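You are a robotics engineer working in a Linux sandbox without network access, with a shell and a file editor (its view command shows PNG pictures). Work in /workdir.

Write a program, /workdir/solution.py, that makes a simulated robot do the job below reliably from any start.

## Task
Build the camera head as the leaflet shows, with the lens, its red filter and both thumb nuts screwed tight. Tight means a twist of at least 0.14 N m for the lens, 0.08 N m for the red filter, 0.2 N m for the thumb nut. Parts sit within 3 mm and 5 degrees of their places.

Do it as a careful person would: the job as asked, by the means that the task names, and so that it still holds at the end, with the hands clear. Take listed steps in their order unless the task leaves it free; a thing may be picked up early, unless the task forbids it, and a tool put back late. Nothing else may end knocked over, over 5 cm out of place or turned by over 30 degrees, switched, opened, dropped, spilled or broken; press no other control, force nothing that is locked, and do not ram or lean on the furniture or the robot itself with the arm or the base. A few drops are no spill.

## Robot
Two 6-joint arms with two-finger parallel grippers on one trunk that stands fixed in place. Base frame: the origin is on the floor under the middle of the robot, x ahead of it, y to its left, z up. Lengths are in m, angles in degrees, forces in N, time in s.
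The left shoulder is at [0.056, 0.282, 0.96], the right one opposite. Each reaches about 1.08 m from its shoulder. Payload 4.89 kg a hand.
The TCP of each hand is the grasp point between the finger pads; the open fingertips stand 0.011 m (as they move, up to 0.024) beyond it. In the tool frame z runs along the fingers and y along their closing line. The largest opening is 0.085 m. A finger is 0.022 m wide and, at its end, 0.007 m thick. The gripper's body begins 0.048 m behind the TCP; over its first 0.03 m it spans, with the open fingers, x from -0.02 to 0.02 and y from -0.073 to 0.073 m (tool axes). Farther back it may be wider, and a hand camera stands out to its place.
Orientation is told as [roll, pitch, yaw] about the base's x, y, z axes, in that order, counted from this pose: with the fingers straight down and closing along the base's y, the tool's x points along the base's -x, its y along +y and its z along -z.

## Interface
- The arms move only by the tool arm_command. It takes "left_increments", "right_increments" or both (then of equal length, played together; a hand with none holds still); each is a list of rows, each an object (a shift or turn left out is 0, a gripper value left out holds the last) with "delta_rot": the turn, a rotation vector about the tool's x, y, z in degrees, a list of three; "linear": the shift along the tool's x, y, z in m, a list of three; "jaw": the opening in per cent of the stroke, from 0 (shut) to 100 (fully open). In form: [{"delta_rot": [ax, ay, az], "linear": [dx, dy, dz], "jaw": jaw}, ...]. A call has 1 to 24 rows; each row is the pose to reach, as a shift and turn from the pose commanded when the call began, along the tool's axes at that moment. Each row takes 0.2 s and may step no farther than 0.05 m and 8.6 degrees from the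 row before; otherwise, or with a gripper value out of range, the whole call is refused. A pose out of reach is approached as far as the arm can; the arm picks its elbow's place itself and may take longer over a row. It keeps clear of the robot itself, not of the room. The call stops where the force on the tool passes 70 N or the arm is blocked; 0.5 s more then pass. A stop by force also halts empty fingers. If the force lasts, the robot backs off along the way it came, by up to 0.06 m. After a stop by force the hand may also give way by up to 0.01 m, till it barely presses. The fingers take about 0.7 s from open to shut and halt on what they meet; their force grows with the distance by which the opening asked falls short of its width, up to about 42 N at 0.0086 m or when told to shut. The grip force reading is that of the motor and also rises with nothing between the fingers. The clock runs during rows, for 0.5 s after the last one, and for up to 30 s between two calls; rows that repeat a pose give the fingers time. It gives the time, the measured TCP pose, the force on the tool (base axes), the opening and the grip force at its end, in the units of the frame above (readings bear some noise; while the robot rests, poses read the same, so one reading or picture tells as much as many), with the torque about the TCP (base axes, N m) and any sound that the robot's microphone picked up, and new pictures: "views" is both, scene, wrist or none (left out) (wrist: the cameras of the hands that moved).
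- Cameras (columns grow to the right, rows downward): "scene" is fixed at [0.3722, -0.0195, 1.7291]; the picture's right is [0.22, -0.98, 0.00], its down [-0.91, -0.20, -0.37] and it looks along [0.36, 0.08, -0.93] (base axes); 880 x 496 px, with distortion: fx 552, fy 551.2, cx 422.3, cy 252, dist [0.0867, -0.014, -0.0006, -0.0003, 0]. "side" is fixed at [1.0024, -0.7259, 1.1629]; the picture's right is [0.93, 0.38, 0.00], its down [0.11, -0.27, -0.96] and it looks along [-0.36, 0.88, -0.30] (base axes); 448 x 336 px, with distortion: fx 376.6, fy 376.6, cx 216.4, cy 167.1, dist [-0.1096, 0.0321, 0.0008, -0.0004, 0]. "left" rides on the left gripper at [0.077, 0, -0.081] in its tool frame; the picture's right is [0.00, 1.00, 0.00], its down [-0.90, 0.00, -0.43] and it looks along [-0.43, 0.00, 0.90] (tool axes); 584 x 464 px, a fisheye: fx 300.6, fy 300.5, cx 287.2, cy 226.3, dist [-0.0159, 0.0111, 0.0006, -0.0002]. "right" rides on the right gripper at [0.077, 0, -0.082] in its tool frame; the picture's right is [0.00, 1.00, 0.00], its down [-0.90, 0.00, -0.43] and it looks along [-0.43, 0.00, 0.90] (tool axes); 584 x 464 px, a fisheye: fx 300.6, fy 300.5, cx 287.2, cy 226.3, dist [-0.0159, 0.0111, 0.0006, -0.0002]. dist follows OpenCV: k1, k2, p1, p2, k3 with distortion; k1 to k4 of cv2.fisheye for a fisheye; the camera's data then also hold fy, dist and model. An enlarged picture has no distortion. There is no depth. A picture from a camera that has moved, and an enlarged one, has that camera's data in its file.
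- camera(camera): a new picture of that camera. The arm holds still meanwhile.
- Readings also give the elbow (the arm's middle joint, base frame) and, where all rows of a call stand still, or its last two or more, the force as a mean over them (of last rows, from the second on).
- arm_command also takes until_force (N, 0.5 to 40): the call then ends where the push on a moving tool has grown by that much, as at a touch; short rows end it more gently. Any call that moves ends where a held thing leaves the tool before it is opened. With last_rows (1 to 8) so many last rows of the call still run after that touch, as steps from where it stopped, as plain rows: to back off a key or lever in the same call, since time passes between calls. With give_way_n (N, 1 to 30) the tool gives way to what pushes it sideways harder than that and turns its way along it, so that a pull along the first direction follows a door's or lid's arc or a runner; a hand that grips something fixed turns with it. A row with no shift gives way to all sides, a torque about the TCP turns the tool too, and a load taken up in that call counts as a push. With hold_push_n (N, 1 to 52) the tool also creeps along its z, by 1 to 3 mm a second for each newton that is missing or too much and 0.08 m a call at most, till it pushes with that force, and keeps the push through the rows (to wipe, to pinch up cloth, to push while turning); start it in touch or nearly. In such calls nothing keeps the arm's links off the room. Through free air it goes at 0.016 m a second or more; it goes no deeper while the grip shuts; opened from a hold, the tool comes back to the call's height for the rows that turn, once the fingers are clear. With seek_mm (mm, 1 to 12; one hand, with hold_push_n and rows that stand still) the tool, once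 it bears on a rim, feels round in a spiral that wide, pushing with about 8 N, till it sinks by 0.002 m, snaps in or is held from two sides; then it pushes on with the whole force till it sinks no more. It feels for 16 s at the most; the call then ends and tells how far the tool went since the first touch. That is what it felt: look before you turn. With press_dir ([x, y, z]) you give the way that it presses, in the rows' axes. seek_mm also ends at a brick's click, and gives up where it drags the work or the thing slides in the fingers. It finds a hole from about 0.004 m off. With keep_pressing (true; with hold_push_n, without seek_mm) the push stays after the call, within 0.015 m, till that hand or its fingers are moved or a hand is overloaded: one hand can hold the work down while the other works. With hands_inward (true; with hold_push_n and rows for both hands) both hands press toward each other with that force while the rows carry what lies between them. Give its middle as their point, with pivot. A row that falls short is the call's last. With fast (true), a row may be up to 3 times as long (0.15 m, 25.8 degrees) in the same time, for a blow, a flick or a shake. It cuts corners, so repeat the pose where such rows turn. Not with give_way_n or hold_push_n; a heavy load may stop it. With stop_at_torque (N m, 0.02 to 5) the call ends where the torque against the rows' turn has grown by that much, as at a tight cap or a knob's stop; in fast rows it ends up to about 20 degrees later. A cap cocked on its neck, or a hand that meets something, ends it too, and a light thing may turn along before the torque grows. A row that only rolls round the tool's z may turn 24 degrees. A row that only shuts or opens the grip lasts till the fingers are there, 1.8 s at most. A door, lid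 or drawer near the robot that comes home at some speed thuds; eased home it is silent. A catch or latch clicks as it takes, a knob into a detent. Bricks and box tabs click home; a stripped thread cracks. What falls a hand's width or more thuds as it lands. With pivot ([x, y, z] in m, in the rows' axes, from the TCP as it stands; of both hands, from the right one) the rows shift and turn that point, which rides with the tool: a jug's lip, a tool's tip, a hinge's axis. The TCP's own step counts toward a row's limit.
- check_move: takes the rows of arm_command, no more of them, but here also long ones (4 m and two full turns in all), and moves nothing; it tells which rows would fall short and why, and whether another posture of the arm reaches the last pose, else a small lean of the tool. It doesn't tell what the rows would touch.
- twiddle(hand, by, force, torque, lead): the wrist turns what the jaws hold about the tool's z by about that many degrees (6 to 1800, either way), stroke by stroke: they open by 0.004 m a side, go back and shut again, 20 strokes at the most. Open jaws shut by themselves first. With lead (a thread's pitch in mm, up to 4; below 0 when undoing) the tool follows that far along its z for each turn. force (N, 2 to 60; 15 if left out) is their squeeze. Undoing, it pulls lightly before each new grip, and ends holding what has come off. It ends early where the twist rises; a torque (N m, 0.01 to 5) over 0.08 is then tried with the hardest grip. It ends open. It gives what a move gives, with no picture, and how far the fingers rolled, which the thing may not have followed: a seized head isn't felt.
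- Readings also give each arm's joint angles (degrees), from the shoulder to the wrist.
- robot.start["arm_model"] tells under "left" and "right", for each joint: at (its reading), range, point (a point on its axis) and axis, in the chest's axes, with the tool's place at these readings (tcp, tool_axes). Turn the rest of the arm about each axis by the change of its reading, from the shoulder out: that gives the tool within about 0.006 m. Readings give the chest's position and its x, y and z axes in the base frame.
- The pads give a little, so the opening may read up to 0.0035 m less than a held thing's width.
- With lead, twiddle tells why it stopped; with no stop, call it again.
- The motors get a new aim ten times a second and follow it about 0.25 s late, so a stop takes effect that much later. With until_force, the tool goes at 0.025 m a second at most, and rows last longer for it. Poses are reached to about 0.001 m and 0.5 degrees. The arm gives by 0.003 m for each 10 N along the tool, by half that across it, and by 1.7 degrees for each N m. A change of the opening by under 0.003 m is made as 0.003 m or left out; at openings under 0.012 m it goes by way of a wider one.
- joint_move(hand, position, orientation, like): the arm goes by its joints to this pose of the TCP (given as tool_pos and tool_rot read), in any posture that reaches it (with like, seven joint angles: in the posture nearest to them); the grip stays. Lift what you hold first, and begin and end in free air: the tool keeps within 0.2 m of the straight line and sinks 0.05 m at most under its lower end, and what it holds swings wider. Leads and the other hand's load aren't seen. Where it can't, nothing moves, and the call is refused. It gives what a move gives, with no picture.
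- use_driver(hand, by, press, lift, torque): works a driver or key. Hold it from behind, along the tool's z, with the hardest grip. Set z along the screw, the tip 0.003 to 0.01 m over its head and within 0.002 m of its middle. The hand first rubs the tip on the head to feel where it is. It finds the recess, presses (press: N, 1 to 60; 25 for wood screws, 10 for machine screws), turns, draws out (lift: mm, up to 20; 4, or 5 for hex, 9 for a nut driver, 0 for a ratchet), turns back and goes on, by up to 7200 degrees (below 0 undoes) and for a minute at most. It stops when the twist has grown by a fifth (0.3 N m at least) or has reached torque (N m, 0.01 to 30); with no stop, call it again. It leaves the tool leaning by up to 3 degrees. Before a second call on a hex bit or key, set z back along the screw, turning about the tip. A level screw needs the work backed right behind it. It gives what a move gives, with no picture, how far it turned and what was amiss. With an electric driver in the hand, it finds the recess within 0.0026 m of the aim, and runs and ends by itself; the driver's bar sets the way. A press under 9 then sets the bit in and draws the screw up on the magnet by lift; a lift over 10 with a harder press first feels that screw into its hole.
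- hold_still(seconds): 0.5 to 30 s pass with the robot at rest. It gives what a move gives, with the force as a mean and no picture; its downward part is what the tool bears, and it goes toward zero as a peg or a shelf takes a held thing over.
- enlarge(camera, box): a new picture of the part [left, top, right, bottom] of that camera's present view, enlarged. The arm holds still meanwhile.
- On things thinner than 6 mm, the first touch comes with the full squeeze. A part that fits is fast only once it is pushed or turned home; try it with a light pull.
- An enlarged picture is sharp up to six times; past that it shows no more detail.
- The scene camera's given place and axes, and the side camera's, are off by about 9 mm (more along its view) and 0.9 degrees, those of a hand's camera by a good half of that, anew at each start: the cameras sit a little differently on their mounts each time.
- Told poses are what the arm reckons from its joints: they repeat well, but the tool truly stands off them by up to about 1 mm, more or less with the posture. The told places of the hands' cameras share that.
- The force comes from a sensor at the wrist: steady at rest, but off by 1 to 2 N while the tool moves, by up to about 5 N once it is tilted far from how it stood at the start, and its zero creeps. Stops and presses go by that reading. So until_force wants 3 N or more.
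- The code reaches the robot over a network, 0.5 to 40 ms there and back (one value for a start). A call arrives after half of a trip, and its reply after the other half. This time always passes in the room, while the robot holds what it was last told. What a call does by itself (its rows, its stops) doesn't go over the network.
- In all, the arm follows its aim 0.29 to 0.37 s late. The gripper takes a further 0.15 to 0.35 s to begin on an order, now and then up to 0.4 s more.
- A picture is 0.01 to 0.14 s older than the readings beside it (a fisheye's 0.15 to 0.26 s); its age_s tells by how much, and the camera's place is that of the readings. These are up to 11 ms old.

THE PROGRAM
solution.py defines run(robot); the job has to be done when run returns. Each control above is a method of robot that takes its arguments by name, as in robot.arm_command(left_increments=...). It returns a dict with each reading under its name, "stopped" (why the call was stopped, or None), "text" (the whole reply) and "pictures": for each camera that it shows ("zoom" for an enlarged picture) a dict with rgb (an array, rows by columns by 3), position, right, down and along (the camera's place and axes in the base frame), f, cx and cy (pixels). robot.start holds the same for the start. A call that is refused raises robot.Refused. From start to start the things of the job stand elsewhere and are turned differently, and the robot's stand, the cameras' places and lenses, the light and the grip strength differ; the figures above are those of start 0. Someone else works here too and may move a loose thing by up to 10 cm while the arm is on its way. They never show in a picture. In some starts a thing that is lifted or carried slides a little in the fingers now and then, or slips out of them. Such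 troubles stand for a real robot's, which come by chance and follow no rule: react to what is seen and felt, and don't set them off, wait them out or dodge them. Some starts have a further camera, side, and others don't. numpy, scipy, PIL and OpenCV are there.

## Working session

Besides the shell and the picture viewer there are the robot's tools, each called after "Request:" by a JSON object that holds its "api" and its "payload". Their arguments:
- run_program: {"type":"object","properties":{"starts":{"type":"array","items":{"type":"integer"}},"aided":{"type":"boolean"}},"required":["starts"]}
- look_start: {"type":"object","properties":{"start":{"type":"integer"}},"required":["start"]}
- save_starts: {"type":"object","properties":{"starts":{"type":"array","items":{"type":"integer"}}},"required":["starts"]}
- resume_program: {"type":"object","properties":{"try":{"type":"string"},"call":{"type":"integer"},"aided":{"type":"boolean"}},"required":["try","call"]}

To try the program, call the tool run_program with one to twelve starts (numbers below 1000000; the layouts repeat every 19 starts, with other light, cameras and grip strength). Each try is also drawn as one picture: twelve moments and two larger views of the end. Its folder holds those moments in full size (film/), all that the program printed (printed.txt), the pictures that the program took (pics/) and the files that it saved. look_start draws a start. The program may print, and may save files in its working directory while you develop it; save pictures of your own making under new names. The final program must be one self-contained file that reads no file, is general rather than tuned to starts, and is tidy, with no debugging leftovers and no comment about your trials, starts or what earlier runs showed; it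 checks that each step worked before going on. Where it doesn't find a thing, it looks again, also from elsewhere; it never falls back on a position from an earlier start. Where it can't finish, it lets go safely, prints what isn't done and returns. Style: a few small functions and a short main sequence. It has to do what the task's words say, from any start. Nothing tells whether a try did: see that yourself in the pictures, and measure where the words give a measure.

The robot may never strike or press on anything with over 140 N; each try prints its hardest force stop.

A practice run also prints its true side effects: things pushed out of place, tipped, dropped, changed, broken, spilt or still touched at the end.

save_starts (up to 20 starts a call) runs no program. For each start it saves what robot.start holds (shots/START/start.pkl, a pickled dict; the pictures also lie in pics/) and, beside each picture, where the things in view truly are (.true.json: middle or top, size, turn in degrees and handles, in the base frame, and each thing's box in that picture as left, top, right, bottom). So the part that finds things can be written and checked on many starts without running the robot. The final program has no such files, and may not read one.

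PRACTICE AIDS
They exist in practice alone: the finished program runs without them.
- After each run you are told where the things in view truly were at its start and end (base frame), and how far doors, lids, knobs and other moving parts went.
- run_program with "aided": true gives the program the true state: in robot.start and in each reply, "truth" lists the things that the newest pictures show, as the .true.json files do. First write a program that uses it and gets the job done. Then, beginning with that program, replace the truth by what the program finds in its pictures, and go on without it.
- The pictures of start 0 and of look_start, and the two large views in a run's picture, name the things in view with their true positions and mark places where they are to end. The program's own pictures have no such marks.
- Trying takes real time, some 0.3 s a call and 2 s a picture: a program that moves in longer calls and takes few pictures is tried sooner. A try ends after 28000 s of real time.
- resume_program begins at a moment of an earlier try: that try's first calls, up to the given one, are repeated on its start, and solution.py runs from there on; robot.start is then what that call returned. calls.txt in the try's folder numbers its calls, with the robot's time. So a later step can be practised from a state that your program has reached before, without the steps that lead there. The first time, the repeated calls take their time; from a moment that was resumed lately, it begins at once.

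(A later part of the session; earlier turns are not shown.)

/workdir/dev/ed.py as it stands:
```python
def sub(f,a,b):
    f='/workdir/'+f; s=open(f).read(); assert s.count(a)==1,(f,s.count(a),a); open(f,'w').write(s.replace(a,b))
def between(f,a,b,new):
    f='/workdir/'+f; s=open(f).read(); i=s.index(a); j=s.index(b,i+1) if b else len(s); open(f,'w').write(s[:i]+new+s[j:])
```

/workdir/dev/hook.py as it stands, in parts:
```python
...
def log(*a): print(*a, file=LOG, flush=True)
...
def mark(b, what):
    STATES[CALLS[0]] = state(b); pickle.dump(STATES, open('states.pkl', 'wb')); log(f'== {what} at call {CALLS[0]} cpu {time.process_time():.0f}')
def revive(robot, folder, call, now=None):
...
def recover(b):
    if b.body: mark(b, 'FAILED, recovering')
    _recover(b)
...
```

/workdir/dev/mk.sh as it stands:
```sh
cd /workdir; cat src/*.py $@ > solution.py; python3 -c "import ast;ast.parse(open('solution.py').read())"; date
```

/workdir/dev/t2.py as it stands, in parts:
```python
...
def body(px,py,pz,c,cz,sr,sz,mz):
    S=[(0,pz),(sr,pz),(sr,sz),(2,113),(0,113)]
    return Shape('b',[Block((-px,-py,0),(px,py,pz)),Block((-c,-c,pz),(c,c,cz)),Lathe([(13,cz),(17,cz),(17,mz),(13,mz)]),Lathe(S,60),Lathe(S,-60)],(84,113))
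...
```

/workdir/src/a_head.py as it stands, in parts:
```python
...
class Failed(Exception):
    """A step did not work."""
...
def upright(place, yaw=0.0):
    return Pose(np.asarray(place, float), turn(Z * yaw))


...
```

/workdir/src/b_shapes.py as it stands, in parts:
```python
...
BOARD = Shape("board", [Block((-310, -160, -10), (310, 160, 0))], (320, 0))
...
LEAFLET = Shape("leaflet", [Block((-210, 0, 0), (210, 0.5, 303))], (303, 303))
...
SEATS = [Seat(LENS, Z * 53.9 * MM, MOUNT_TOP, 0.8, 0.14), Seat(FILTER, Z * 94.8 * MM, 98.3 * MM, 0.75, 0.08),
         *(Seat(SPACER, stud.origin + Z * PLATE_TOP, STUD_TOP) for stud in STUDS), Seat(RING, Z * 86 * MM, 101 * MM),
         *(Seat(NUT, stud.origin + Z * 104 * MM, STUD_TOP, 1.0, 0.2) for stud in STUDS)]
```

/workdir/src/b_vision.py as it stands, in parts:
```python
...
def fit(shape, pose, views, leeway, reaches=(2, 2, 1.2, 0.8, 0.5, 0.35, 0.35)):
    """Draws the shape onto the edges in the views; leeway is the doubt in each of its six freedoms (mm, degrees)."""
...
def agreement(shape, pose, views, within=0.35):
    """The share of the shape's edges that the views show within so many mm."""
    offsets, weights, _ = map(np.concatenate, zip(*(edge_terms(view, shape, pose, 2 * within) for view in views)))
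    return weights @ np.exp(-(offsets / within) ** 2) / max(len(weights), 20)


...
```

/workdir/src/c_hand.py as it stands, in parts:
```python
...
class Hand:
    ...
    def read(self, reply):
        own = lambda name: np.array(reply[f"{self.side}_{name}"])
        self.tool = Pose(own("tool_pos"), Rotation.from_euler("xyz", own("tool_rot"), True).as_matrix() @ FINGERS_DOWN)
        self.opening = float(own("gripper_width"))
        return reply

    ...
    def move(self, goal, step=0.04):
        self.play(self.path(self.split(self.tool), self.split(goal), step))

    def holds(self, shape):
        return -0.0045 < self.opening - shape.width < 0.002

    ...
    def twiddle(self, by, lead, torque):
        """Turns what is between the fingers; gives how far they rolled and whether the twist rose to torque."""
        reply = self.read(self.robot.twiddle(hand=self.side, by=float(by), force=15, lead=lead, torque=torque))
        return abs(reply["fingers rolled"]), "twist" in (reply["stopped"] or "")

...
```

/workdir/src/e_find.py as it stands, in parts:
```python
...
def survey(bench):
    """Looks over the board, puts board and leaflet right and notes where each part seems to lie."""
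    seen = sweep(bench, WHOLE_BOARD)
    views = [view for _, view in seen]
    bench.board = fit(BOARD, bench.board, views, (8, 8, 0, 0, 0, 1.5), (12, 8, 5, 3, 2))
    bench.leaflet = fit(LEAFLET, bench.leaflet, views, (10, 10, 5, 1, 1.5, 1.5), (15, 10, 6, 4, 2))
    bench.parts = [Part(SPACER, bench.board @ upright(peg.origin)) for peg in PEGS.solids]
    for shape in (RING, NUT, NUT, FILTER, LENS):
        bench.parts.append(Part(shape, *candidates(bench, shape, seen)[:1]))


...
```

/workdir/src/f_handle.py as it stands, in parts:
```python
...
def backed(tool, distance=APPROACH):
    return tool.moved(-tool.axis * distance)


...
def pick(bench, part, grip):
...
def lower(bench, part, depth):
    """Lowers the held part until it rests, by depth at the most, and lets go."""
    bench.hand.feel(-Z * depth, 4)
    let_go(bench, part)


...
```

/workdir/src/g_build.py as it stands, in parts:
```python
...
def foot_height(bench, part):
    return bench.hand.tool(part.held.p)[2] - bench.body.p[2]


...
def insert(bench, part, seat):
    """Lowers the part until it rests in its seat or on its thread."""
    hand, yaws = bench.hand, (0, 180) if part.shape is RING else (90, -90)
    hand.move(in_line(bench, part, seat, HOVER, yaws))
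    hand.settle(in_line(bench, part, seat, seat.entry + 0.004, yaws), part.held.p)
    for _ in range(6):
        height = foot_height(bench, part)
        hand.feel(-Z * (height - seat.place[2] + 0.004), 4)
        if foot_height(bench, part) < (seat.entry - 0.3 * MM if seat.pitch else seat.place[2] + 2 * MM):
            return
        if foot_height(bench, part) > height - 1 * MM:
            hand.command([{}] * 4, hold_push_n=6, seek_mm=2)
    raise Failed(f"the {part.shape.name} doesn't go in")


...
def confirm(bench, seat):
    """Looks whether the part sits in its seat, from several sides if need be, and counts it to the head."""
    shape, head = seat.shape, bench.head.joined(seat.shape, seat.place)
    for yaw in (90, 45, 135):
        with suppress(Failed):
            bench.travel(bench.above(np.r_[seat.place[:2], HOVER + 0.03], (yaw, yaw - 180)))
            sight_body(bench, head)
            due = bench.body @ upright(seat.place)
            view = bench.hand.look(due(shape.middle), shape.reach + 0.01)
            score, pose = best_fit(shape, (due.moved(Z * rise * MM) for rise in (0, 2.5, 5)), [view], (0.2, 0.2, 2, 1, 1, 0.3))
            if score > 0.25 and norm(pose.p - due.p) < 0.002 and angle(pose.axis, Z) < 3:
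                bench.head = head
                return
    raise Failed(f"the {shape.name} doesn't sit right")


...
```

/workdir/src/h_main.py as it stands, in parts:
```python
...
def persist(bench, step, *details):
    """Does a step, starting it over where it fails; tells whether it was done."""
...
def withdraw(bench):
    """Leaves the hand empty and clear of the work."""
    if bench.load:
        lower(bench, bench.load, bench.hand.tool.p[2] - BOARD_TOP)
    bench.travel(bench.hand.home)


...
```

```bash
cd /workdir; cat > /tmp/e1.py <<'EOF'
exec(open('/workdir/dev/ed.py').read())
sub('src/h_main.py','''    if bench.load:
        lower(''','''    with suppress(Failed):
        recover(bench)
    if bench.load:
        lower(''')
sub('src/e_find.py','''    bench.leaflet = fit(LEAFLET''','''    if agreement(BOARD, bench.board, views, 3) < 0.4:
        raise Failed("the board isn't where it seemed to be")
    bench.leaflet = fit(LEAFLET''')
sub('src/g_build.py','''        if foot_height(bench, part) < (seat''','''        if not hand.holds(part.shape):
            break
        if foot_height(bench, part) < (seat''')
sub('dev/hook.py',"mark(b, 'FAILED, recovering')","mark(b, 'recover')")
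EOF
python3 /tmp/e1.py
cat > dev/exp11.py <<'EOF'
def run(robot):
    b,done=revive(robot,'015_start7',283,286); hand=b.hand; seat=SEATS[done]; part=b.load
    part.pose,part.held,part.pitch=b.body@upright(seat.place),None,seat.pitch
    print([hand.twiddle(22,1.0,0.26)])
    hand.move(backed(hand.tool),0.02)
    head=b.head; confirm(b,seat); b.head=head
    for seat in SEATS[done:]: print(persist(b,install,seat))
    persist(b,withdraw)
EOF
bash dev/mk.sh dev/hook.py dev/exp11.py
```

```text
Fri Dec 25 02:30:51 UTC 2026
```

Request:
{"api": "resume_program", "payload": {"try": "015_start7", "call": 286, "aided": true}}

```text
start 7: the program ran to its end; ended at 1516 s after 89 calls; force stops 0; side effects: none; picture: runs/019_start7/film.png
truly, at the start (base frame, m): camera body middle [0.721, -0.023, 0.806], turned -48.0 degrees; ring light middle [0.89, -0.136, 0.759], turned 77.0 degrees; spacer middle [0.642, 0.134, 0.793], turned -48.0 degrees; spacer middle [0.595, 0.186, 0.793], turned -48.0 degrees; lens middle [0.505, -0.001, 0.768], turned -158.0 degrees; red filter middle [0.76, 0.087, 0.756], turned 8.0 degrees; thumb nut middle [0.611, -0.191, 0.757], turned -119.0 degrees; thumb nut middle [0.738, -0.218, 0.757], turned 177.0 degrees; camera kit board middle [0.687, -0.053, 0.754], turned -48.0 degrees
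truly, at the end (base frame, m): camera body middle [0.721, -0.025, 0.806], turned -49.0 degrees; ring light middle [0.721, -0.025, 0.845], turned -49.0 degrees; spacer middle [0.76, -0.07, 0.805], turned -37.0 degrees; spacer middle [0.681, 0.021, 0.805], turned -47.0 degrees; lens middle [0.721, -0.025, 0.826], turned -134.0 degrees; red filter middle [0.721, -0.025, 0.851], turned 35.0 degrees; thumb nut middle [0.682, 0.021, 0.861], turned -109.0 degrees; thumb nut middle [0.76, -0.07, 0.861], turned -176.0 degrees
[(6.0, True)]
done thumb nut 1265.8
True
done thumb nut 1502.4
True
```

```bash
cd /workdir; cut -c1-270 runs/019_start7/log.txt | grep -v "travel<\| view \|agree stud\|settle<"
```

```text
#287 t815.4 rest<revive<run {'seconds': 1} p[759.9 -69.1 884.7] r[0.4, 0.3, 37.5] F[0.3, 0.6, 0.0] M[-0.08, 0.03, -0.03] w37.6 g0  
#288 t829.0 twiddle<run {'by': 22.0, 'force': 15, 'lead': 1.0, 'torque': 0.26} p[759.9 -69.2 884.7] r[0.3, 0.3, 20.7] F[0.4, 0.1, 0.2] M[-0.02, 0.04, -0.02] w37.6 g0 the twist at the wrist rose to the torque asked for {'fingers rolled': 6.0, 'strokes': 2}
#289 t831.0 move<run  p[760.2 -69.  929.8] r[0.3, 0.3, 20.7] F[0.6, 1.0, 0.2] M[-0.14, 0.06, -0.02] w37.6 g0  
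      agree camera body 0.73
   resect 1 [0. 0.] [719.76 -24.1  749.99] axis [ 0.   0.  57.3] yaw -48.89 
   body moved 0.64 [([0.72, -0.024, 0.806], 0, -49.0)]
      best thumb nut 0.95 [759.35 -69.37 854.1 ] axis [ 0.11  0.05 57.3 ] yaw -48.89
   confirmed [759.21 -69.3  853.99] axis [ 0.   0.  57.3] yaw -48.89 [([0.611, -0.191, 0.757], 0, -119.0), ([0.759, -0.069, 0.861], 0, -173.0)]
      agree thumb nut 0.93
   measure thumb nut True [759.34 -69.35 862.11] tilt 0.0 [([0.611, -0.191, 0.757], 0, -119.0), ([0.759, -0.069, 0.861], 0, -173.0)]
   grip True open 39 lean 0 [ 0.   0.  27.9] axis [  0.   -0.  -57.3] yaw -160.00
#298 t845.4 jaws<pick<fetch  p[758.9 -47.4 982.7] r[0.4, -10.2, 90.1] F[1.3, 0.5, -0.4] M[-0.06, 0.16, 0.01] w37.6 g0  
      agree thumb nut 0.94
#305 t856.8 feel<pick<fetch {'until_force': 6} p[758.9 -69.2 882.2] r[0.0, 0.2, 20.1] F[0.8, 0.8, 0.2] M[-0.11, 0.1, -0.02] w37.6 g0  
#310 t864.4 jaws<pick<fetch  p[759.8 -69.2 882.9] r[0.0, 0.2, 20.2] F[1.2, -0.5, 0.8] M[-0.07, 0.15, -0.01] w24.3 g27  
#311 t934.2 twiddle<unscrew<pick {'by': -1800.0, 'force': 15, 'lead': -1.0, 'torque': 0.4} p[758.6 -69.5 885.2] r[-0.3, 0.0, 169.9] F[0.8, 1.1, 0.7] M[-0.15, 0.1, -0.03] w37.6 g0  {'fingers rolled': -870.0, 'strokes': 6}
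#312 t998.9 twiddle<unscrew<pick {'by': -1800.0, 'force': 15, 'lead': -1.0, 'torque': 0.4} p[760.4 -69.1 887.1] r[0.6, -0.3, 169.9] F[-0.2, 1.2, 0.5] M[-0.18, -0.04, -0.05] w37.6 g0  {'fingers rolled': -720.0, 'strokes': 5}
#313 t1060.3 twiddle<unscrew<pick {'by': -1800.0, 'force': 15, 'lead': -1.0, 'torque': 0.4} p[760.7 -69.1 895.6] r[0.8, 0.0, 169.9] F[0.4, 1.0, 0.1] M[-0.15, 0.06, -0.02] w23.9 g26 it has come off its thread and is still held {'fingers rolled': -720.0, 'strokes': 5}
#314 t1062.2 move<lift<pick  p[760.4 -69.  913.2] r[0.8, 0.0, 169.9] F[-0.1, 1.2, 0.0] M[-0.16, -0.03, -0.03] w23.9 g27  
   picked [ 0.4  -0.   28.36] axis [  0.2   0.  -57.3] yaw 180.00
== picked at call 314 cpu 6
      agree camera body 0.74
   resect 2 [0.04 0.   0.05 0.02] [720.57 -24.36 749.99] axis [ 0.  -0.  57.3] yaw -48.75 
   body moved 0.85 [([0.721, -0.024, 0.806], 0, -49.0)]
      best thumb nut 0.85 [760.12 -68.77 882.96] axis [-0.56 -0.74 57.29] yaw 41.06
   held [-0.4   0.05 30.24] axis [  1.21  -0.11 -57.28] yaw -180.00
== presented at call 319 cpu 10
#320 t1072.5 move<insert<install  p[760.  -68.7 915.1] r[-0.1, 1.0, 41.2] F[0.2, 0.9, -0.2] M[-0.14, 0.0, -0.02] w23.9 g27  
#325 t1080.0 feel<insert<install {'until_force': 4} p[760.4 -69.3 890.1] r[-0.2, 1.0, 41.1] F[0.0, 0.9, 0.5] M[-0.17, -0.07, -0.02] w23.9 g27 row 4: TOUCH; cp now lies on the row's line, as far along as t 
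   inserted [ 60.11   0.18 109.87] axis [-0.09 -0.21 57.3 ] yaw 89.85
== inserted at call 325 cpu 10
#326 t1148.3 twiddle<screw<install {'by': 1800.0, 'force': 15, 'lead': 1.0, 'torque': 0.1} p[760.5 -69.5 887.6] r[-0.2, -1.4, -138.6] F[0.0, 0.9, 0.4] M[-0.13, -0.01, -0.03] w37.6 g0  {'fingers rolled': 1080.0, 'strokes': 7}
#327 t1213.1 twiddle<screw<install {'by': 1800.0, 'force': 15, 'lead': 1.0, 'torque': 0.1} p[760.8 -70.3 886.8] r[-0.9, -1.3, -138.0] F[0.2, 1.7, 0.6] M[-0.23, 0.03, -0.02] w37.6 g0  {'fingers rolled': 900.0, 'strokes': 6}
#328 t1247.8 twiddle<screw<install {'by': 1800.0, 'force': 15, 'lead': 1.0, 'torque': 0.1} p[760.8 -70.3 886.9] r[0.4, 0.9, 36.1] F[0.0, 1.7, 0.5] M[-0.24, 0.01, -0.03] w37.6 g0 the twist at the wrist rose to the torque asked for {'fingers rolled': 181.0, 'strokes': 4}
#329 t1261.4 twiddle<screw<install {'by': 22.0, 'force': 15, 'lead': 1.0, 'torque': 0.26} p[760.9 -70.4 887. ] r[0.3, 0.9, 18.1] F[-0.2, 1.5, 0.4] M[-0.2, -0.02, -0.02] w37.6 g0 the twist at the wrist rose to the torque asked for {'fingers rolled': 6.0, 'strokes': 2}
#330 t1263.5 move<screw<install  p[761.4 -70.1 932.1] r[0.3, 0.9, 18.1] F[0.0, 1.9, 0.0] M[-0.24, -0.01, -0.01] w37.6 g0  
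      agree camera body 0.73
   resect 1 [0. 0.] [720.92 -25.12 749.99] axis [ 0.   0.  57.3] yaw -49.07 
   body moved 0.84 [([0.721, -0.025, 0.806], 0, -49.0)]
      best thumb nut 0.95 [760.34 -70.46 853.92] axis [ 0.06  0.03 57.3 ] yaw -49.07
   confirmed [760.23 -70.45 853.99] axis [ 0.   0.  57.3] yaw -49.07 [([0.611, -0.191, 0.757], 0, -119.0), ([0.76, -0.07, 0.861], 0, -176.0)]
== installed thumb nut at call 334 cpu 15
      agree thumb nut 0.87
   measure thumb nut True [ 611.27 -191.24  757.58] tilt 0.0 [([0.611, -0.191, 0.757], 0, -119.0), ([0.76, -0.07, 0.861], 0, -176.0)]
   grip True open 39 lean 0 [ 0.  -0.  27.9] axis [  0.    0.  -57.3] yaw -170.00
#339 t1278.4 jaws<pick<fetch  p[ 621.4 -209.1  878.3] r[-0.3, -9.8, -59.9] F[0.0, 1.4, 0.9] M[-0.16, 0.01, -0.04] w37.6 g0  
      agree thumb nut 0.93
#347 t1291.3 feel<pick<fetch {'until_force': 6} p[ 610.9 -191.5  778. ] r[-0.1, -0.1, 10.2] F[0.6, 1.5, 0.4] M[-0.2, 0.1, -0.01] w37.6 g0  
#352 t1298.7 jaws<pick<fetch  p[ 611.6 -191.2  777.8] r[-0.1, 0.4, 10.2] F[-0.1, 1.4, 0.3] M[-0.22, -0.01, -0.05] w24.9 g26  
#353 t1300.8 move<lift<pick  p[ 610.7 -191.2  817.5] r[-0.1, 0.4, 10.2] F[0.4, 1.5, 0.2] M[-0.2, 0.05, -0.03] w24.9 g27  
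   picked [ 0.38  0.01 27.63] axis [ -0.1  -0.1 -57.3] yaw 180.00
== picked at call 353 cpu 16
      agree camera body 0.70
   resect 1 [0. 0.] [721.01 -24.93 749.99] axis [ 0.   0.  57.3] yaw -49.15 
   body moved 0.21 [([0.721, -0.025, 0.806], 0, -49.0)]
      best thumb nut 0.88 [682.39  20.   886.03] axis [-0.81 -0.9  57.28] yaw 40.68
   held [-0.22  0.04 27.97] axis [  0.64  -0.31 -57.29] yaw -180.00
== presented at call 357 cpu 21
#358 t1310.9 move<insert<install  p[682.3  20.6 912.7] r[-0.3, 0.8, 40.8] F[0.2, 1.1, -0.3] M[-0.14, 0.01, -0.04] w24.9 g27  
#363 t1318.4 feel<insert<install {'until_force': 4} p[682.   20.9 887.6] r[-0.3, 0.8, 40.8] F[-0.2, 1.3, 1.1] M[-0.18, 0.0, 0.0] w24.3 g26 row 4: TOUCH; cp now lies on the row's line, as far along as t 
   inserted [-60.08   0.31 109.64] axis [ 0.01  0.16 57.3 ] yaw 89.95
== inserted at call 363 cpu 21
#364 t1384.8 twiddle<screw<install {'by': 1800.0, 'force': 15, 'lead': 1.0, 'torque': 0.1} p[682.5  20.8 885.5] r[-0.7, -0.5, -128.6] F[-0.1, 1.5, 0.2] M[-0.22, -0.02, -0.02] w37.6 g0  {'fingers rolled': 1070.0, 'strokes': 7}
#365 t1450.0 twiddle<screw<install {'by': 1800.0, 'force': 15, 'lead': 1.0, 'torque': 0.1} p[682.1  20.8 883.8] r[-0.8, -0.3, -128.0] F[-0.2, 1.6, 0.3] M[-0.24, -0.04, -0.01] w37.6 g0  {'fingers rolled': 900.0, 'strokes': 6}
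#366 t1484.3 twiddle<screw<install {'by': 1800.0, 'force': 15, 'lead': 1.0, 'torque': 0.1} p[682.1  21.1 883.3] r[0.5, 0.7, 41.3] F[0.0, 1.4, 0.1] M[-0.18, -0.01, -0.02] w37.6 g0 the twist at the wrist rose to the torque asked for {'fingers rolled': 181.0, 'strokes': 4}
#367 t1498.2 twiddle<screw<install {'by': 22.0, 'force': 15, 'lead': 1.0, 'torque': 0.26} p[682.2  21.1 883.4] r[0.2, 0.7, 23.9] F[-0.4, 1.3, -0.1] M[-0.16, -0.05, -0.02] w37.6 g0 the twist at the wrist rose to the torque asked for {'fingers rolled': 11.0, 'strokes': 2}
#368 t1500.3 move<screw<install  p[682.4  21.2 928.5] r[0.2, 0.7, 23.9] F[0.4, 1.2, -0.1] M[-0.16, 0.05, -0.03] w37.6 g0  
      agree camera body 0.70
   resect 0 [] [720.54 -24.61 749.99] axis [ 0.   0.  57.3] yaw -49.08 
   body moved 0.57 [([0.721, -0.025, 0.806], 0, -49.0)]
      best thumb nut 0.94 [681.34  20.72 854.06] axis [ 0.15 -0.02 57.3 ] yaw -49.09
   confirmed [681.24  20.73 853.99] axis [ 0.   0.  57.3] yaw -49.08 [([0.682, 0.021, 0.861], 0, -109.0), ([0.76, -0.07, 0.861], 0, -176.0)]
== installed thumb nut at call 371 cpu 26
== recover at call 371 cpu 26
#372 t1508.5 rest<recover<recover {'seconds': 1} p[682.2  19.8 914.9] r[0.0, 0.1, 40.7] F[-0.2, 1.5, 0.1] M[-0.2, -0.02, -0.01] w37.6 g0  
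#373 t1509.6 jaws<recover<recover  p[682.2  19.8 915. ] r[0.0, 0.1, 40.7] F[0.0, 1.2, 0.3] M[-0.15, 0.02, -0.02] w43.5 g0  
#374 t1511.3 move<recover<recover  p[682.4  19.9 925. ] r[0.0, 0.1, 40.7] F[-0.1, 1.1, -0.2] M[-0.14, -0.01, -0.04] w43.5 g0  
```

View /workdir/runs/019_start7/film.png

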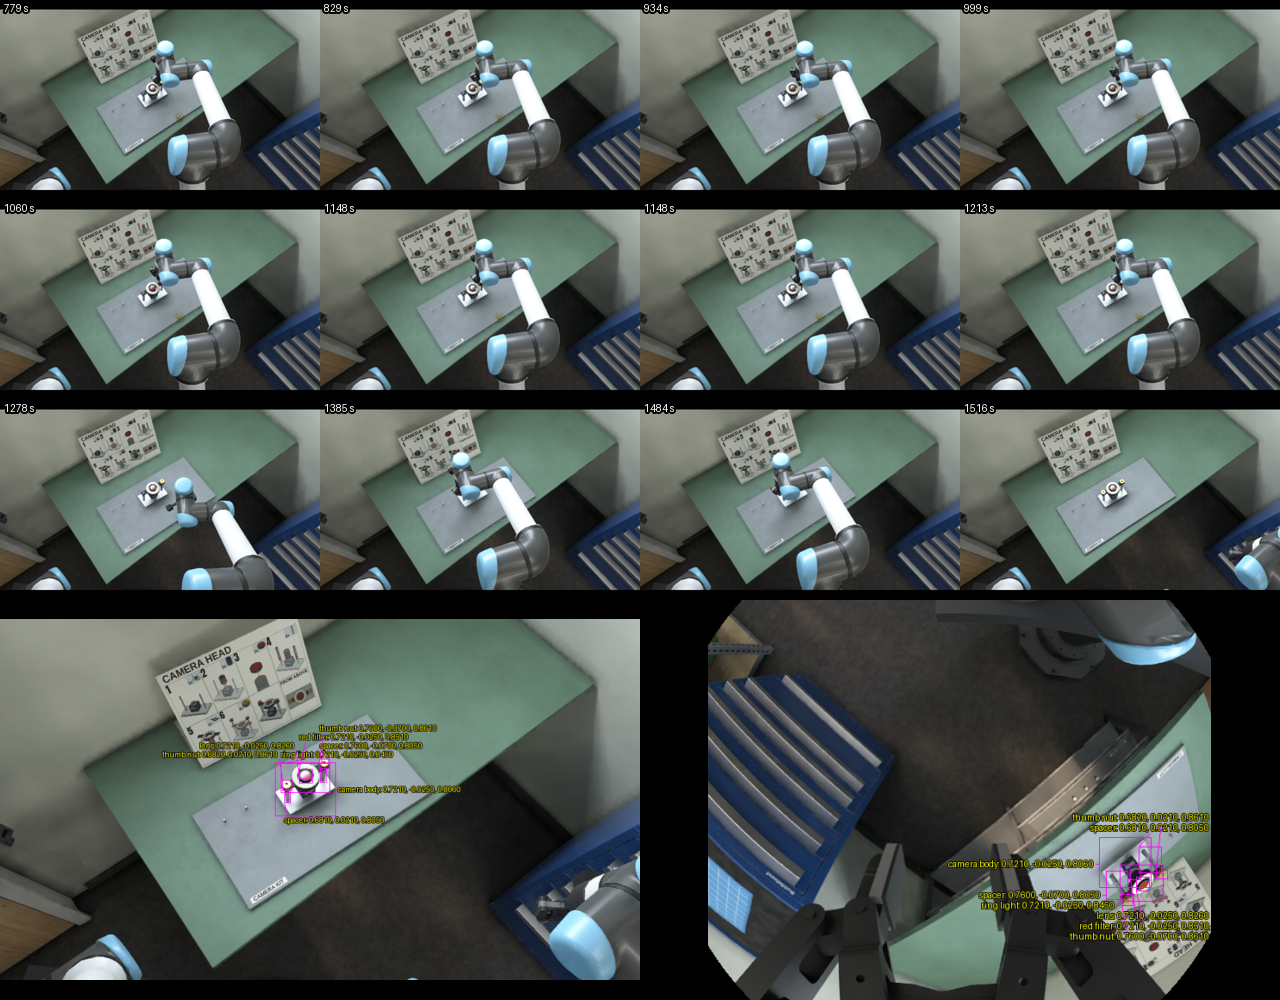

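```bash
cd /workdir; bash dev/mk.sh dev/hook.py; cat > dev/lg.sh <<'EOF'
# brief log
for d in "$@"; do echo "=== $d"; cut -c1-330 /workdir/runs/$d/log.txt | grep -v "travel<\| view \|agree stud\|agree mount\|settle<\|jaws<\| move<\|resect\|== picked\|== pres\|== inser\|feel<pick.*[0-9]  $" | sed -e 's/ p\[[^]]*\] r\[[^]]*\]//' -e "s/the twist at the wrist rose to the torque asked for/TWIST/" -e "s/'force': 15, //" -e "s/; cp now lies.*//" -e "s/fingers rolled/r/" -e "s/<screw<install//"; done
EOF
```

```text
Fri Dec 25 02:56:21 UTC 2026
```

Request:
{"api": "run_program", "payload": {"starts": [12,0], "aided": true}}

```text
start 12: the program ran to its end; ended at 1200 s after 369 calls; force stops 0; side effects: none; picture: runs/020_start12/film.png
truly, at the start (base frame, m): camera body middle [0.71, -0.02, 0.806], turned -45.0 degrees; ring light middle [0.817, -0.326, 0.759], turned -131.0 degrees; spacer middle [0.62, 0.132, 0.793], turned -45.0 degrees; spacer middle [0.57, 0.181, 0.793], turned -45.0 degrees; lens middle [0.522, -0.005, 0.768], turned -16.0 degrees; red filter middle [0.596, -0.154, 0.756], turned -38.0 degrees; thumb nut middle [0.76, -0.168, 0.757], turned 90.0 degrees; thumb nut middle [0.724, -0.21, 0.757], turned -9.0 degrees; leaflet middle [0.851, 0.242, 0.873], turned -43.0 degrees; camera kit board middle [0.679, -0.052, 0.754], turned -45.0 degrees
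truly, at the end (base frame, m): camera body middle [0.709, -0.019, 0.806], turned -46.0 degrees; ring light middle [0.709, -0.019, 0.845], turned 149.0 degrees; spacer middle [0.751, -0.062, 0.805], turned -30.0 degrees; spacer middle [0.668, 0.024, 0.805], turned -31.0 degrees; lens middle [0.709, -0.019, 0.826], turned 46.0 degrees; red filter middle [0.709, -0.019, 0.851], turned -1.0 degrees; thumb nut middle [0.751, -0.062, 0.861], turned 131.0 degrees; thumb nut middle [0.668, 0.024, 0.861], turned 6.0 degrees
done lens 302.0
done red filter 448.3
done spacer 500.0
done spacer 565.3
install: it slipped out of the fingers
done ring light 685.6
done thumb nut 917.2
install: it slipped out of the fingers
done thumb nut 1185.1
The camera head is built.

start 0: the program ran to its end; ended at 1252 s after 417 calls; force stops 0; side effects: none; picture: runs/020_start0/film.png
truly, at the start (base frame, m): camera body middle [0.742, 0.094, 0.806], turned -43.0 degrees; ring light middle [0.946, 0.047, 0.759], turned 4.0 degrees; spacer middle [0.648, 0.243, 0.793], turned -43.0 degrees; spacer middle [0.597, 0.29, 0.793], turned -43.0 degrees; lens middle [0.651, -0.047, 0.768], turned -87.0 degrees; red filter middle [0.495, 0.082, 0.756], turned -88.0 degrees; thumb nut middle [0.602, 0.016, 0.757], turned 64.0 degrees; thumb nut middle [0.858, -0.059, 0.757], turned -167.0 degrees; camera kit board middle [0.712, 0.061, 0.754], turned -43.0 degrees
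truly, at the end (base frame, m): camera body middle [0.742, 0.095, 0.806], turned -44.0 degrees; ring light middle [0.742, 0.095, 0.845], turned -44.0 degrees; spacer middle [0.785, 0.053, 0.805], turned -31.0 degrees; spacer middle [0.699, 0.136, 0.805], turned -42.0 degrees; lens middle [0.742, 0.095, 0.826], turned -134.0 degrees; red filter middle [0.742, 0.095, 0.851], turned -79.0 degrees; thumb nut middle [0.699, 0.136, 0.861], turned 60.0 degrees; thumb nut middle [0.786, 0.054, 0.861], turned -161.0 degrees
done lens 417.2
done red filter 552.4
done spacer 610.7
done spacer 662.8
done ring light 770.9
done thumb nut 1005.6
done thumb nut 1237.6
The camera head is built.
```

```bash
cd /workdir; bash dev/lg.sh 020_start12
```

```text
=== 020_start12
   bench right [680. -45. 750.] axis [ 0.   0.  57.3] yaw -44.82 [712.5 -12.5 750. ] axis [ 0.   0.  57.3] yaw -44.82 [793.89 181.69 739.8 ] axis [19.36 21.12 49.62] yaw -42.49
      agree board 0.88
   survey [('spacer', [620.0, 131.0, 792.0]), ('spacer', [570.0, 180.0, 792.0]), ('ring light', [816.0, -327.0, 758.0]), ('thumb nut', [762.0, -168.0, 757.0]), ('thumb nut', [725.0, -211.0, 757.0]), ('red filter', [595.0, -156.0, 755.0]), ('lens', [517.0, -5.0, 772.0])]
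== surveyed at call 44 cpu 25
      agree lens 0.29
      agree lens 0.74
   measure lens True [522.07  -4.87 767.23] tilt 90.0 [([0.522, -0.005, 0.768], 90, -16.0)]
   grip False open 49 lean 40 [-27.19   0.    36.83] axis [ 43.89  -0.   -36.83] yaw -90.00
      agree lens 0.79
   picked [-27.43   0.05  36.31] axis [ 43.86  -0.12 -36.86] yaw -180.00
      best lens 0.81 [528.49 -61.42 773.5 ] axis [ 0.57  0.2  57.29] yaw 14.93
   held [-27.62  -0.05  36.96] axis [ 43.54  -0.13 -37.24] yaw 180.00
#69 t127.4 feel<lower<set_down {'until_force': 4} F[1.2, 0.2, -0.2] M[-0.08, 0.18, -0.06] w35.2 g23 row 5: TOUCH
      agree lens 0.78
   measure lens True [530.53 -60.68 771.89] tilt 0.0 [([0.531, -0.06, 0.772], 0, 16.0)]
   grip True open 49 lean 0 [ 0.    0.   49.51] axis [  0.    0.  -57.3] yaw -160.00
      agree lens 0.85
   picked [ 0.08  0.   49.49] axis [  0.1  -0.  -57.3] yaw 180.00
      agree camera body 0.70
   body moved 0.46 [([0.71, -0.02, 0.806], 0, -45.0)]
      best lens 0.80 [710.33 -20.28 884.84] axis [ 0.76  0.07 57.29] yaw 45.49
   held [-0.02 -0.04 49.56] axis [ -0.37  -0.05 -57.29] yaw -180.00
#99 t173.8 feel<insert<install {'until_force': 4} F[-1.5, -1.2, 0.9] M[0.04, -0.09, 0.03] w35.2 g23 row 3: TOUCH
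   inserted [-0.05  0.21 57.04] axis [ 0.15 -0.23 57.3 ] yaw 90.02
#100 t243.0 twiddle {'by': 1800.0, 'lead': 0.8, 'torque': 0.1} F[-0.1, -0.6, 0.1] M[0.07, 0.0, 0.03] w53.6 g0  {'r': 1080.0, 'strokes': 7}
#101 t281.4 twiddle {'by': 1350.0000000000018, 'lead': 0.8, 'torque': 0.1} F[0.0, -0.1, 0.5] M[-0.01, -0.01, 0.01] w52.4 g0 TWIST {'r': 293.0, 'strokes': 4}
#102 t295.6 twiddle {'by': 22.0, 'lead': 0.8, 'torque': 0.2} F[-0.2, -0.2, -0.1] M[0.02, -0.04, 0.01] w53.6 g0 TWIST {'r': 0.0, 'strokes': 2}
      agree camera body 0.72
   body moved 0.81 [([0.71, -0.019, 0.806], 0, -46.0)]
      best lens 0.85 [709.97 -19.03 803.62] axis [-0.03  0.03 57.3 ] yaw -45.78
   confirmed [710.01 -18.96 803.7 ] axis [-0.   0.  57.3] yaw -45.78 [([0.71, -0.019, 0.826], 0, 47.0)]
== installed lens at call 108 cpu 31
      agree red filter 0.81
   measure red filter True [ 595.72 -154.71  755.2 ] tilt 0.0 [([0.596, -0.154, 0.756], 0, -38.0)]
   grip True open 50 lean 0 [ 0.   0.  27.4] axis [ -0.    0.  -57.3] yaw -170.00
      agree red filter 0.87
   picked [ 0.11  0.   27.68] axis [ -0.1  -0.  -57.3] yaw 180.00
      agree camera body 0.66
   body moved 0.12 [([0.71, -0.019, 0.806], 0, -46.0)]
      best red filter 0.77 [710.11 -18.88 885.29] axis [-0.03 -0.37 57.29] yaw 43.90
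   held [-0.25 -0.08 27.91] axis [  0.16  -0.35 -57.29] yaw -180.00
#136 t348.0 feel<insert<install {'until_force': 4} F[0.4, -0.4, 1.4] M[0.05, -0.03, 0.01] w35.2 g23 row 3: TOUCH
   inserted [-0.27  0.25 96.79] axis [-0.25 -0.06 57.3 ] yaw 90.21
#137 t428.3 twiddle {'by': 1800.0, 'lead': 0.75, 'torque': 0.1} F[0.5, -0.7, 0.1] M[0.08, 0.05, 0.01] w52.4 g0 TWIST {'r': 1013.0, 'strokes': 8}
#138 t441.6 twiddle {'by': 22.0, 'lead': 0.75, 'torque': 0.14} F[0.6, -0.4, -0.1] M[0.04, 0.09, 0.01] w53.1 g0 TWIST {'r': 0.0, 'strokes': 2}
      agree camera body 0.72
   body moved 0.89 [([0.71, -0.019, 0.806], 0, -46.0)]
      best red filter 0.90 [709.55 -19.08 844.58] axis [ 0.36  0.36 57.29] yaw -45.74
   confirmed [709.31 -19.3  844.6 ] axis [-0.   0.  57.3] yaw -45.74 [([0.71, -0.019, 0.851], 0, -1.0)]
== installed red filter at call 144 cpu 37
      agree spacer 0.72
   measure spacer True [620.08 131.29 792.21] tilt 0.0 [([0.62, 0.132, 0.793], 0, -45.0), ([0.57, 0.181, 0.793], 0, -45.0)]
   grip True open 28 lean 0 [ 0.    0.   84.36] axis [  0.   -0.  -57.3] yaw -150.00
      agree spacer 0.80
   picked [ 0.14  0.   84.6 ] axis [ -0.1  -0.  -57.3] yaw -180.00
      agree camera body 0.70
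   body moved 0.17 [([0.71, -0.019, 0.806], 0, -46.0)]
      best spacer 0.73 [751.19 -62.45 886.06] axis [-0.35  0.09 57.29] yaw 44.24
   held [-0.75 -0.36 84.34] axis [  0.24   0.25 -57.29] yaw 180.00
#170 t494.6 feel<insert<install {'until_force': 4} F[0.5, -0.2, 1.0] M[0.03, 0.04, 0.04] w13.6 g22 row 22: TOUCH
   inserted [60.15  0.24 11.55] axis [-0.05  0.26 57.3 ] yaw 89.93
      agree camera body 0.68
   body moved 0.32 [([0.71, -0.019, 0.806], 0, -46.0)]
      best spacer 0.87 [751.31 -62.38 760.77] axis [ 0.  -0.  57.3] yaw -45.73
   confirmed [751.03 -62.2  761.8 ] axis [ 0.  -0.  57.3] yaw -45.73 [([0.752, -0.062, 0.805], 0, -30.0), ([0.57, 0.181, 0.793], 0, -45.0)]
== installed spacer at call 177 cpu 41
      agree spacer 0.68
   measure spacer True [570.09 180.34 794.82] tilt 0.0 [([0.752, -0.062, 0.805], 0, -30.0), ([0.57, 0.181, 0.793], 0, -45.0)]
   grip True open 28 lean 0 [ 0.    0.   84.36] axis [  0.    0.  -57.3] yaw -140.00
      agree spacer 0.73
   picked [ 0.39  0.15 84.41] axis [ -0.2  -0.2 -57.3] yaw 180.00
      agree camera body 0.66
   body moved 0.25 [([0.71, -0.019, 0.806], 0, -46.0)]
      best spacer 0.56 [665.68  23.92 871.72] axis [ 2.51  1.29 57.23] yaw 44.23
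   held [ 1.92  1.18 97.38] axis [ -2.7   -0.97 -57.22] yaw 179.97
#204 t542.9 feel<insert<install {'until_force': 4} F[0.6, -0.7, 0.1] M[0.08, 0.07, 0.02] w13.6 g23 row 5: TOUCH
#205 t544.4 feel<insert<install {'until_force': 4} F[0.8, -0.2, 0.6] M[0.06, 0.08, 0.04] w13.6 g23 row 5: TOUCH
#206 t545.4 feel<insert<install {'until_force': 4} F[0.4, -0.1, -0.3] M[0.01, 0.09, 0.01] w13.6 g23 row 2: TOUCH
#207 t558.1 insert<install<persist {'hold_push_n': 6, 'seek_mm': 2} F[-3.2, -1.7, 1.7] M[0.08, 0.24, 0.03] w13.6 g23  
   TEXT []
#208 t559.3 feel<insert<install {'until_force': 4} F[-3.2, -1.9, 1.4] M[0.1, 0.21, 0.02] w13.6 g23  
   inserted [-59.76   1.47   8.32] axis [-0.03  0.4  57.29] yaw 90.34
      agree camera body 0.67
   body moved 0.35 [([0.71, -0.019, 0.806], 0, -46.0)]
      best spacer 0.88 [668.36  23.48 760.86] axis [-0.01  0.04 57.3 ] yaw -45.86
   confirmed [667.89  23.81 761.8 ] axis [-0.   0.  57.3] yaw -45.86 [([0.752, -0.062, 0.805], 0, -30.0), ([0.668, 0.024, 0.805], 0, -31.0)]
== installed spacer at call 215 cpu 45
      agree ring light 0.63
   measure ring light True [ 816.34 -326.48  758.41] tilt 0.0 [([0.817, -0.326, 0.759], 0, -131.0)]
   grip True open 85 lean 0 [ 0.    0.   16.15] axis [ -0.    0.  -57.3] yaw -180.00
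      agree ring light 0.63
   picked [ 0.56 -0.03 15.89] axis [ -0.1   0.2 -57.3] yaw 179.92
   !! Failed ('it slipped out of the fingers',) ['travel', 'present', 'install']
== recover at call 234 cpu 47
#235 t604.6 rest<recover<recover {'seconds': 1} F[0.7, -0.3, 0.2] M[0.03, 0.07, 0.01] w0.0 g18  
      agree ring light 0.63
   measure ring light True [ 815.97 -326.79  758.47] tilt 0.0 [([0.817, -0.327, 0.759], 0, -131.0)]
   grip True open 85 lean 0 [ 0.    0.   16.15] axis [ -0.   -0.  -57.3] yaw -180.00
      agree ring light 0.63
   picked [-0.89 -0.   16.24] axis [ -0.1   0.  -57.3] yaw 179.87
      agree camera body 0.51
   body moved 0.28 [([0.71, -0.019, 0.806], 0, -46.0)]
      best ring light 0.51 [708.75 -20.03 879.86] axis [-0.27 -0.47 57.29] yaw 44.75
   held [-1.07 -0.16 20.74] axis [  0.53  -0.02 -57.29] yaw 179.64
#266 t661.4 feel<insert<install {'until_force': 4} F[0.6, -0.1, 1.1] M[-0.02, 0.02, 0.04] w77.3 g21 row 3: TOUCH
#267 t662.4 feel<insert<install {'until_force': 4} F[0.7, -0.2, 1.4] M[0.01, 0.04, 0.03] w77.3 g21 row 2: TOUCH
#268 t677.4 insert<install<persist {'hold_push_n': 6, 'seek_mm': 2} F[0.5, -0.4, 1.1] M[0.01, 0.05, 0.05] w75.7 g22 row 4: it sank and bears again, or is held from two sides; cp is now the measured one {'the right tool went since the first touch': [0.0, 0.0, -0.0176]}
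   TEXT ['the right tool went since the first touch: [0.0, 0.0, -0.0176]', 'stopped in row 4 (right hand): it sank and bears again, or is held from two sides; the commanded pose is now the measured one']
#269 t678.3 feel<insert<install {'until_force': 4} F[0.2, -0.1, 2.8] M[-0.02, 0.03, 0.04] w75.7 g22  
   inserted [-0.25  0.4  83.05] axis [ 0.28 -0.22 57.29] yaw 1.52
      agree camera body 0.61
   body moved 0.31 [([0.71, -0.019, 0.806], 0, -46.0)]
      best ring light 0.39 [709.21 -19.42 837.35] axis [ 0.53  1.12 57.28] yaw -45.75
   confirmed [709.45 -19.18 835.8 ] axis [-0.   0.  57.3] yaw -45.87 [([0.71, -0.018, 0.845], 0, 149.0)]
== installed ring light at call 276 cpu 55
      agree thumb nut 0.83
   measure thumb nut True [ 759.76 -168.78  757.72] tilt 0.0 [([0.76, -0.168, 0.757], 0, 90.0), ([0.724, -0.21, 0.757], 0, -9.0)]
   grip True open 39 lean 0 [-0.  -0.  27.9] axis [  0.    0.  -57.3] yaw -170.00
      agree thumb nut 0.92
   picked [ 0.21 -0.   28.01] axis [  0.    0.  -57.3] yaw 180.00
      agree camera body 0.63
   body moved 0.15 [([0.71, -0.019, 0.806], 0, -46.0)]
      best thumb nut 0.88 [751.28 -62.51 884.04] axis [-0.32 -0.17 57.29] yaw 44.11
   held [-0.15 -0.07 28.16] axis [  0.27  -0.18 -57.29] yaw -180.00
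#299 t726.0 feel<insert<install {'until_force': 4} F[0.9, -0.3, 1.1] M[0.03, 0.04, 0.06] w24.4 g23 row 4: TOUCH
   inserted [ 60.25  -0.15 109.84] axis [-0.02 -0.27 57.3 ] yaw 89.94
#300 t792.1 twiddle {'by': 1800.0, 'lead': 1.0, 'torque': 0.1} F[0.5, -0.2, 0.3] M[0.02, 0.06, 0.03] w37.5 g0  {'r': 1080.0, 'strokes': 7}
#301 t856.7 twiddle {'by': 1800.0, 'lead': 1.0, 'torque': 0.1} F[0.7, -0.2, 0.4] M[0.01, 0.11, 0.02] w37.5 g0  {'r': 900.0, 'strokes': 6}
#302 t882.8 twiddle {'by': 1800.0, 'lead': 1.0, 'torque': 0.1} F[1.2, 0.0, 0.6] M[-0.02, 0.17, 0.01] w37.5 g0 TWIST {'r': 126.0, 'strokes': 3}
#303 t896.9 twiddle {'by': 22.0, 'lead': 1.0, 'torque': 0.26} F[0.7, -0.5, 0.2] M[0.06, 0.09, 0.01] w36.8 g0  {'r': 22.0, 'strokes': 2}
#304 t909.9 twiddle {'by': 22.0, 'lead': 1.0, 'torque': 0.24000000000000002} F[0.7, 0.0, 0.5] M[0.01, 0.08, 0.02] w37.5 g0 TWIST {'r': 5.0, 'strokes': 2}
      agree camera body 0.65
   body moved 0.41 [([0.71, -0.019, 0.806], 0, -46.0)]
      best thumb nut 0.93 [751.41 -62.96 854.06] axis [-0.14 -0.1  57.3 ] yaw -46.20
   confirmed [751.33 -62.71 853.8 ] axis [-0.   0.  57.3] yaw -46.20 [([0.751, -0.063, 0.861], 0, 131.0), ([0.724, -0.21, 0.757], 0, -9.0)]
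== installed thumb nut at call 309 cpu 66
      agree thumb nut 0.91
   measure thumb nut True [ 723.19 -210.07  757.8 ] tilt 0.0 [([0.751, -0.063, 0.861], 0, 131.0), ([0.724, -0.21, 0.757], 0, -9.0)]
   grip True open 39 lean 0 [ 0.   0.  27.9] axis [ -0.    0.  -57.3] yaw -170.00
      agree thumb nut 0.92
   !! Failed ('it slipped out of the fingers',) ['move', 'lift', 'pick']
== recover at call 325 cpu 67
#326 t950.9 rest<recover<recover {'seconds': 1} F[1.0, -0.3, 0.3] M[0.02, 0.12, 0.0] w0.0 g19  
      agree thumb nut 0.85
   measure thumb nut True [ 723.32 -210.18  756.67] tilt 0.0 [([0.751, -0.063, 0.861], 0, 131.0), ([0.723, -0.21, 0.757], 0, -3.0)]
   grip True open 39 lean 0 [ 0.   0.  27.9] axis [ -0.    0.  -57.3] yaw -170.00
      agree thumb nut 0.89
   picked [ 0.52  0.   27.45] axis [  0.2  -0.  -57.3] yaw -180.00
      agree camera body 0.61
   body moved 0.43 [([0.71, -0.019, 0.806], 0, -46.0)]
      best thumb nut 0.90 [668.29  24.15 884.41] axis [-0.48 -0.04 57.29] yaw 43.81
   held [ 0.47 -0.04 27.09] axis [  0.51   0.15 -57.29] yaw 180.00
#356 t999.9 feel<insert<install {'until_force': 4} F[1.3, -0.4, 1.4] M[0.07, 0.12, 0.03] w23.9 g22 row 4: TOUCH
   inserted [-60.1   -0.15 109.91] axis [ 0.05  0.09 57.3 ] yaw 89.98
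#357 t1066.4 twiddle {'by': 1800.0, 'lead': 1.0, 'torque': 0.1} F[0.5, -0.2, 0.5] M[0.02, 0.03, 0.02] w37.5 g0  {'r': 1070.0, 'strokes': 7}
#358 t1131.2 twiddle {'by': 1800.0, 'lead': 1.0, 'torque': 0.1} F[0.9, -0.6, 0.2] M[0.06, 0.12, 0.03] w37.5 g0  {'r': 900.0, 'strokes': 6}
#359 t1167.0 twiddle {'by': 1800.0, 'lead': 1.0, 'torque': 0.1} F[1.2, -0.9, 0.4] M[0.1, 0.14, 0.02] w37.5 g0 TWIST {'r': 199.0, 'strokes': 4}
#360 t1180.7 twiddle {'by': 22.0, 'lead': 1.0, 'torque': 0.26} F[1.1, -0.8, 0.6] M[0.08, 0.13, 0.02] w37.5 g0 TWIST {'r': 5.0, 'strokes': 2}
      agree camera body 0.64
   body moved 0.44 [([0.709, -0.019, 0.806], 0, -46.0)]
      best thumb nut 0.95 [667.13  23.71 853.92] axis [ 0.01  0.09 57.3 ] yaw -45.95
   confirmed [667.29  23.58 853.8 ] axis [ 0.   0.  57.3] yaw -45.95 [([0.751, -0.062, 0.861], 0, 131.0), ([0.668, 0.024, 0.861], 0, 6.0)]
== installed thumb nut at call 364 cpu 75
== recover at call 364 cpu 75
#365 t1190.5 rest<recover<recover {'seconds': 1} F[0.6, -0.1, 0.5] M[0.0, 0.07, 0.02] w37.5 g0  
```

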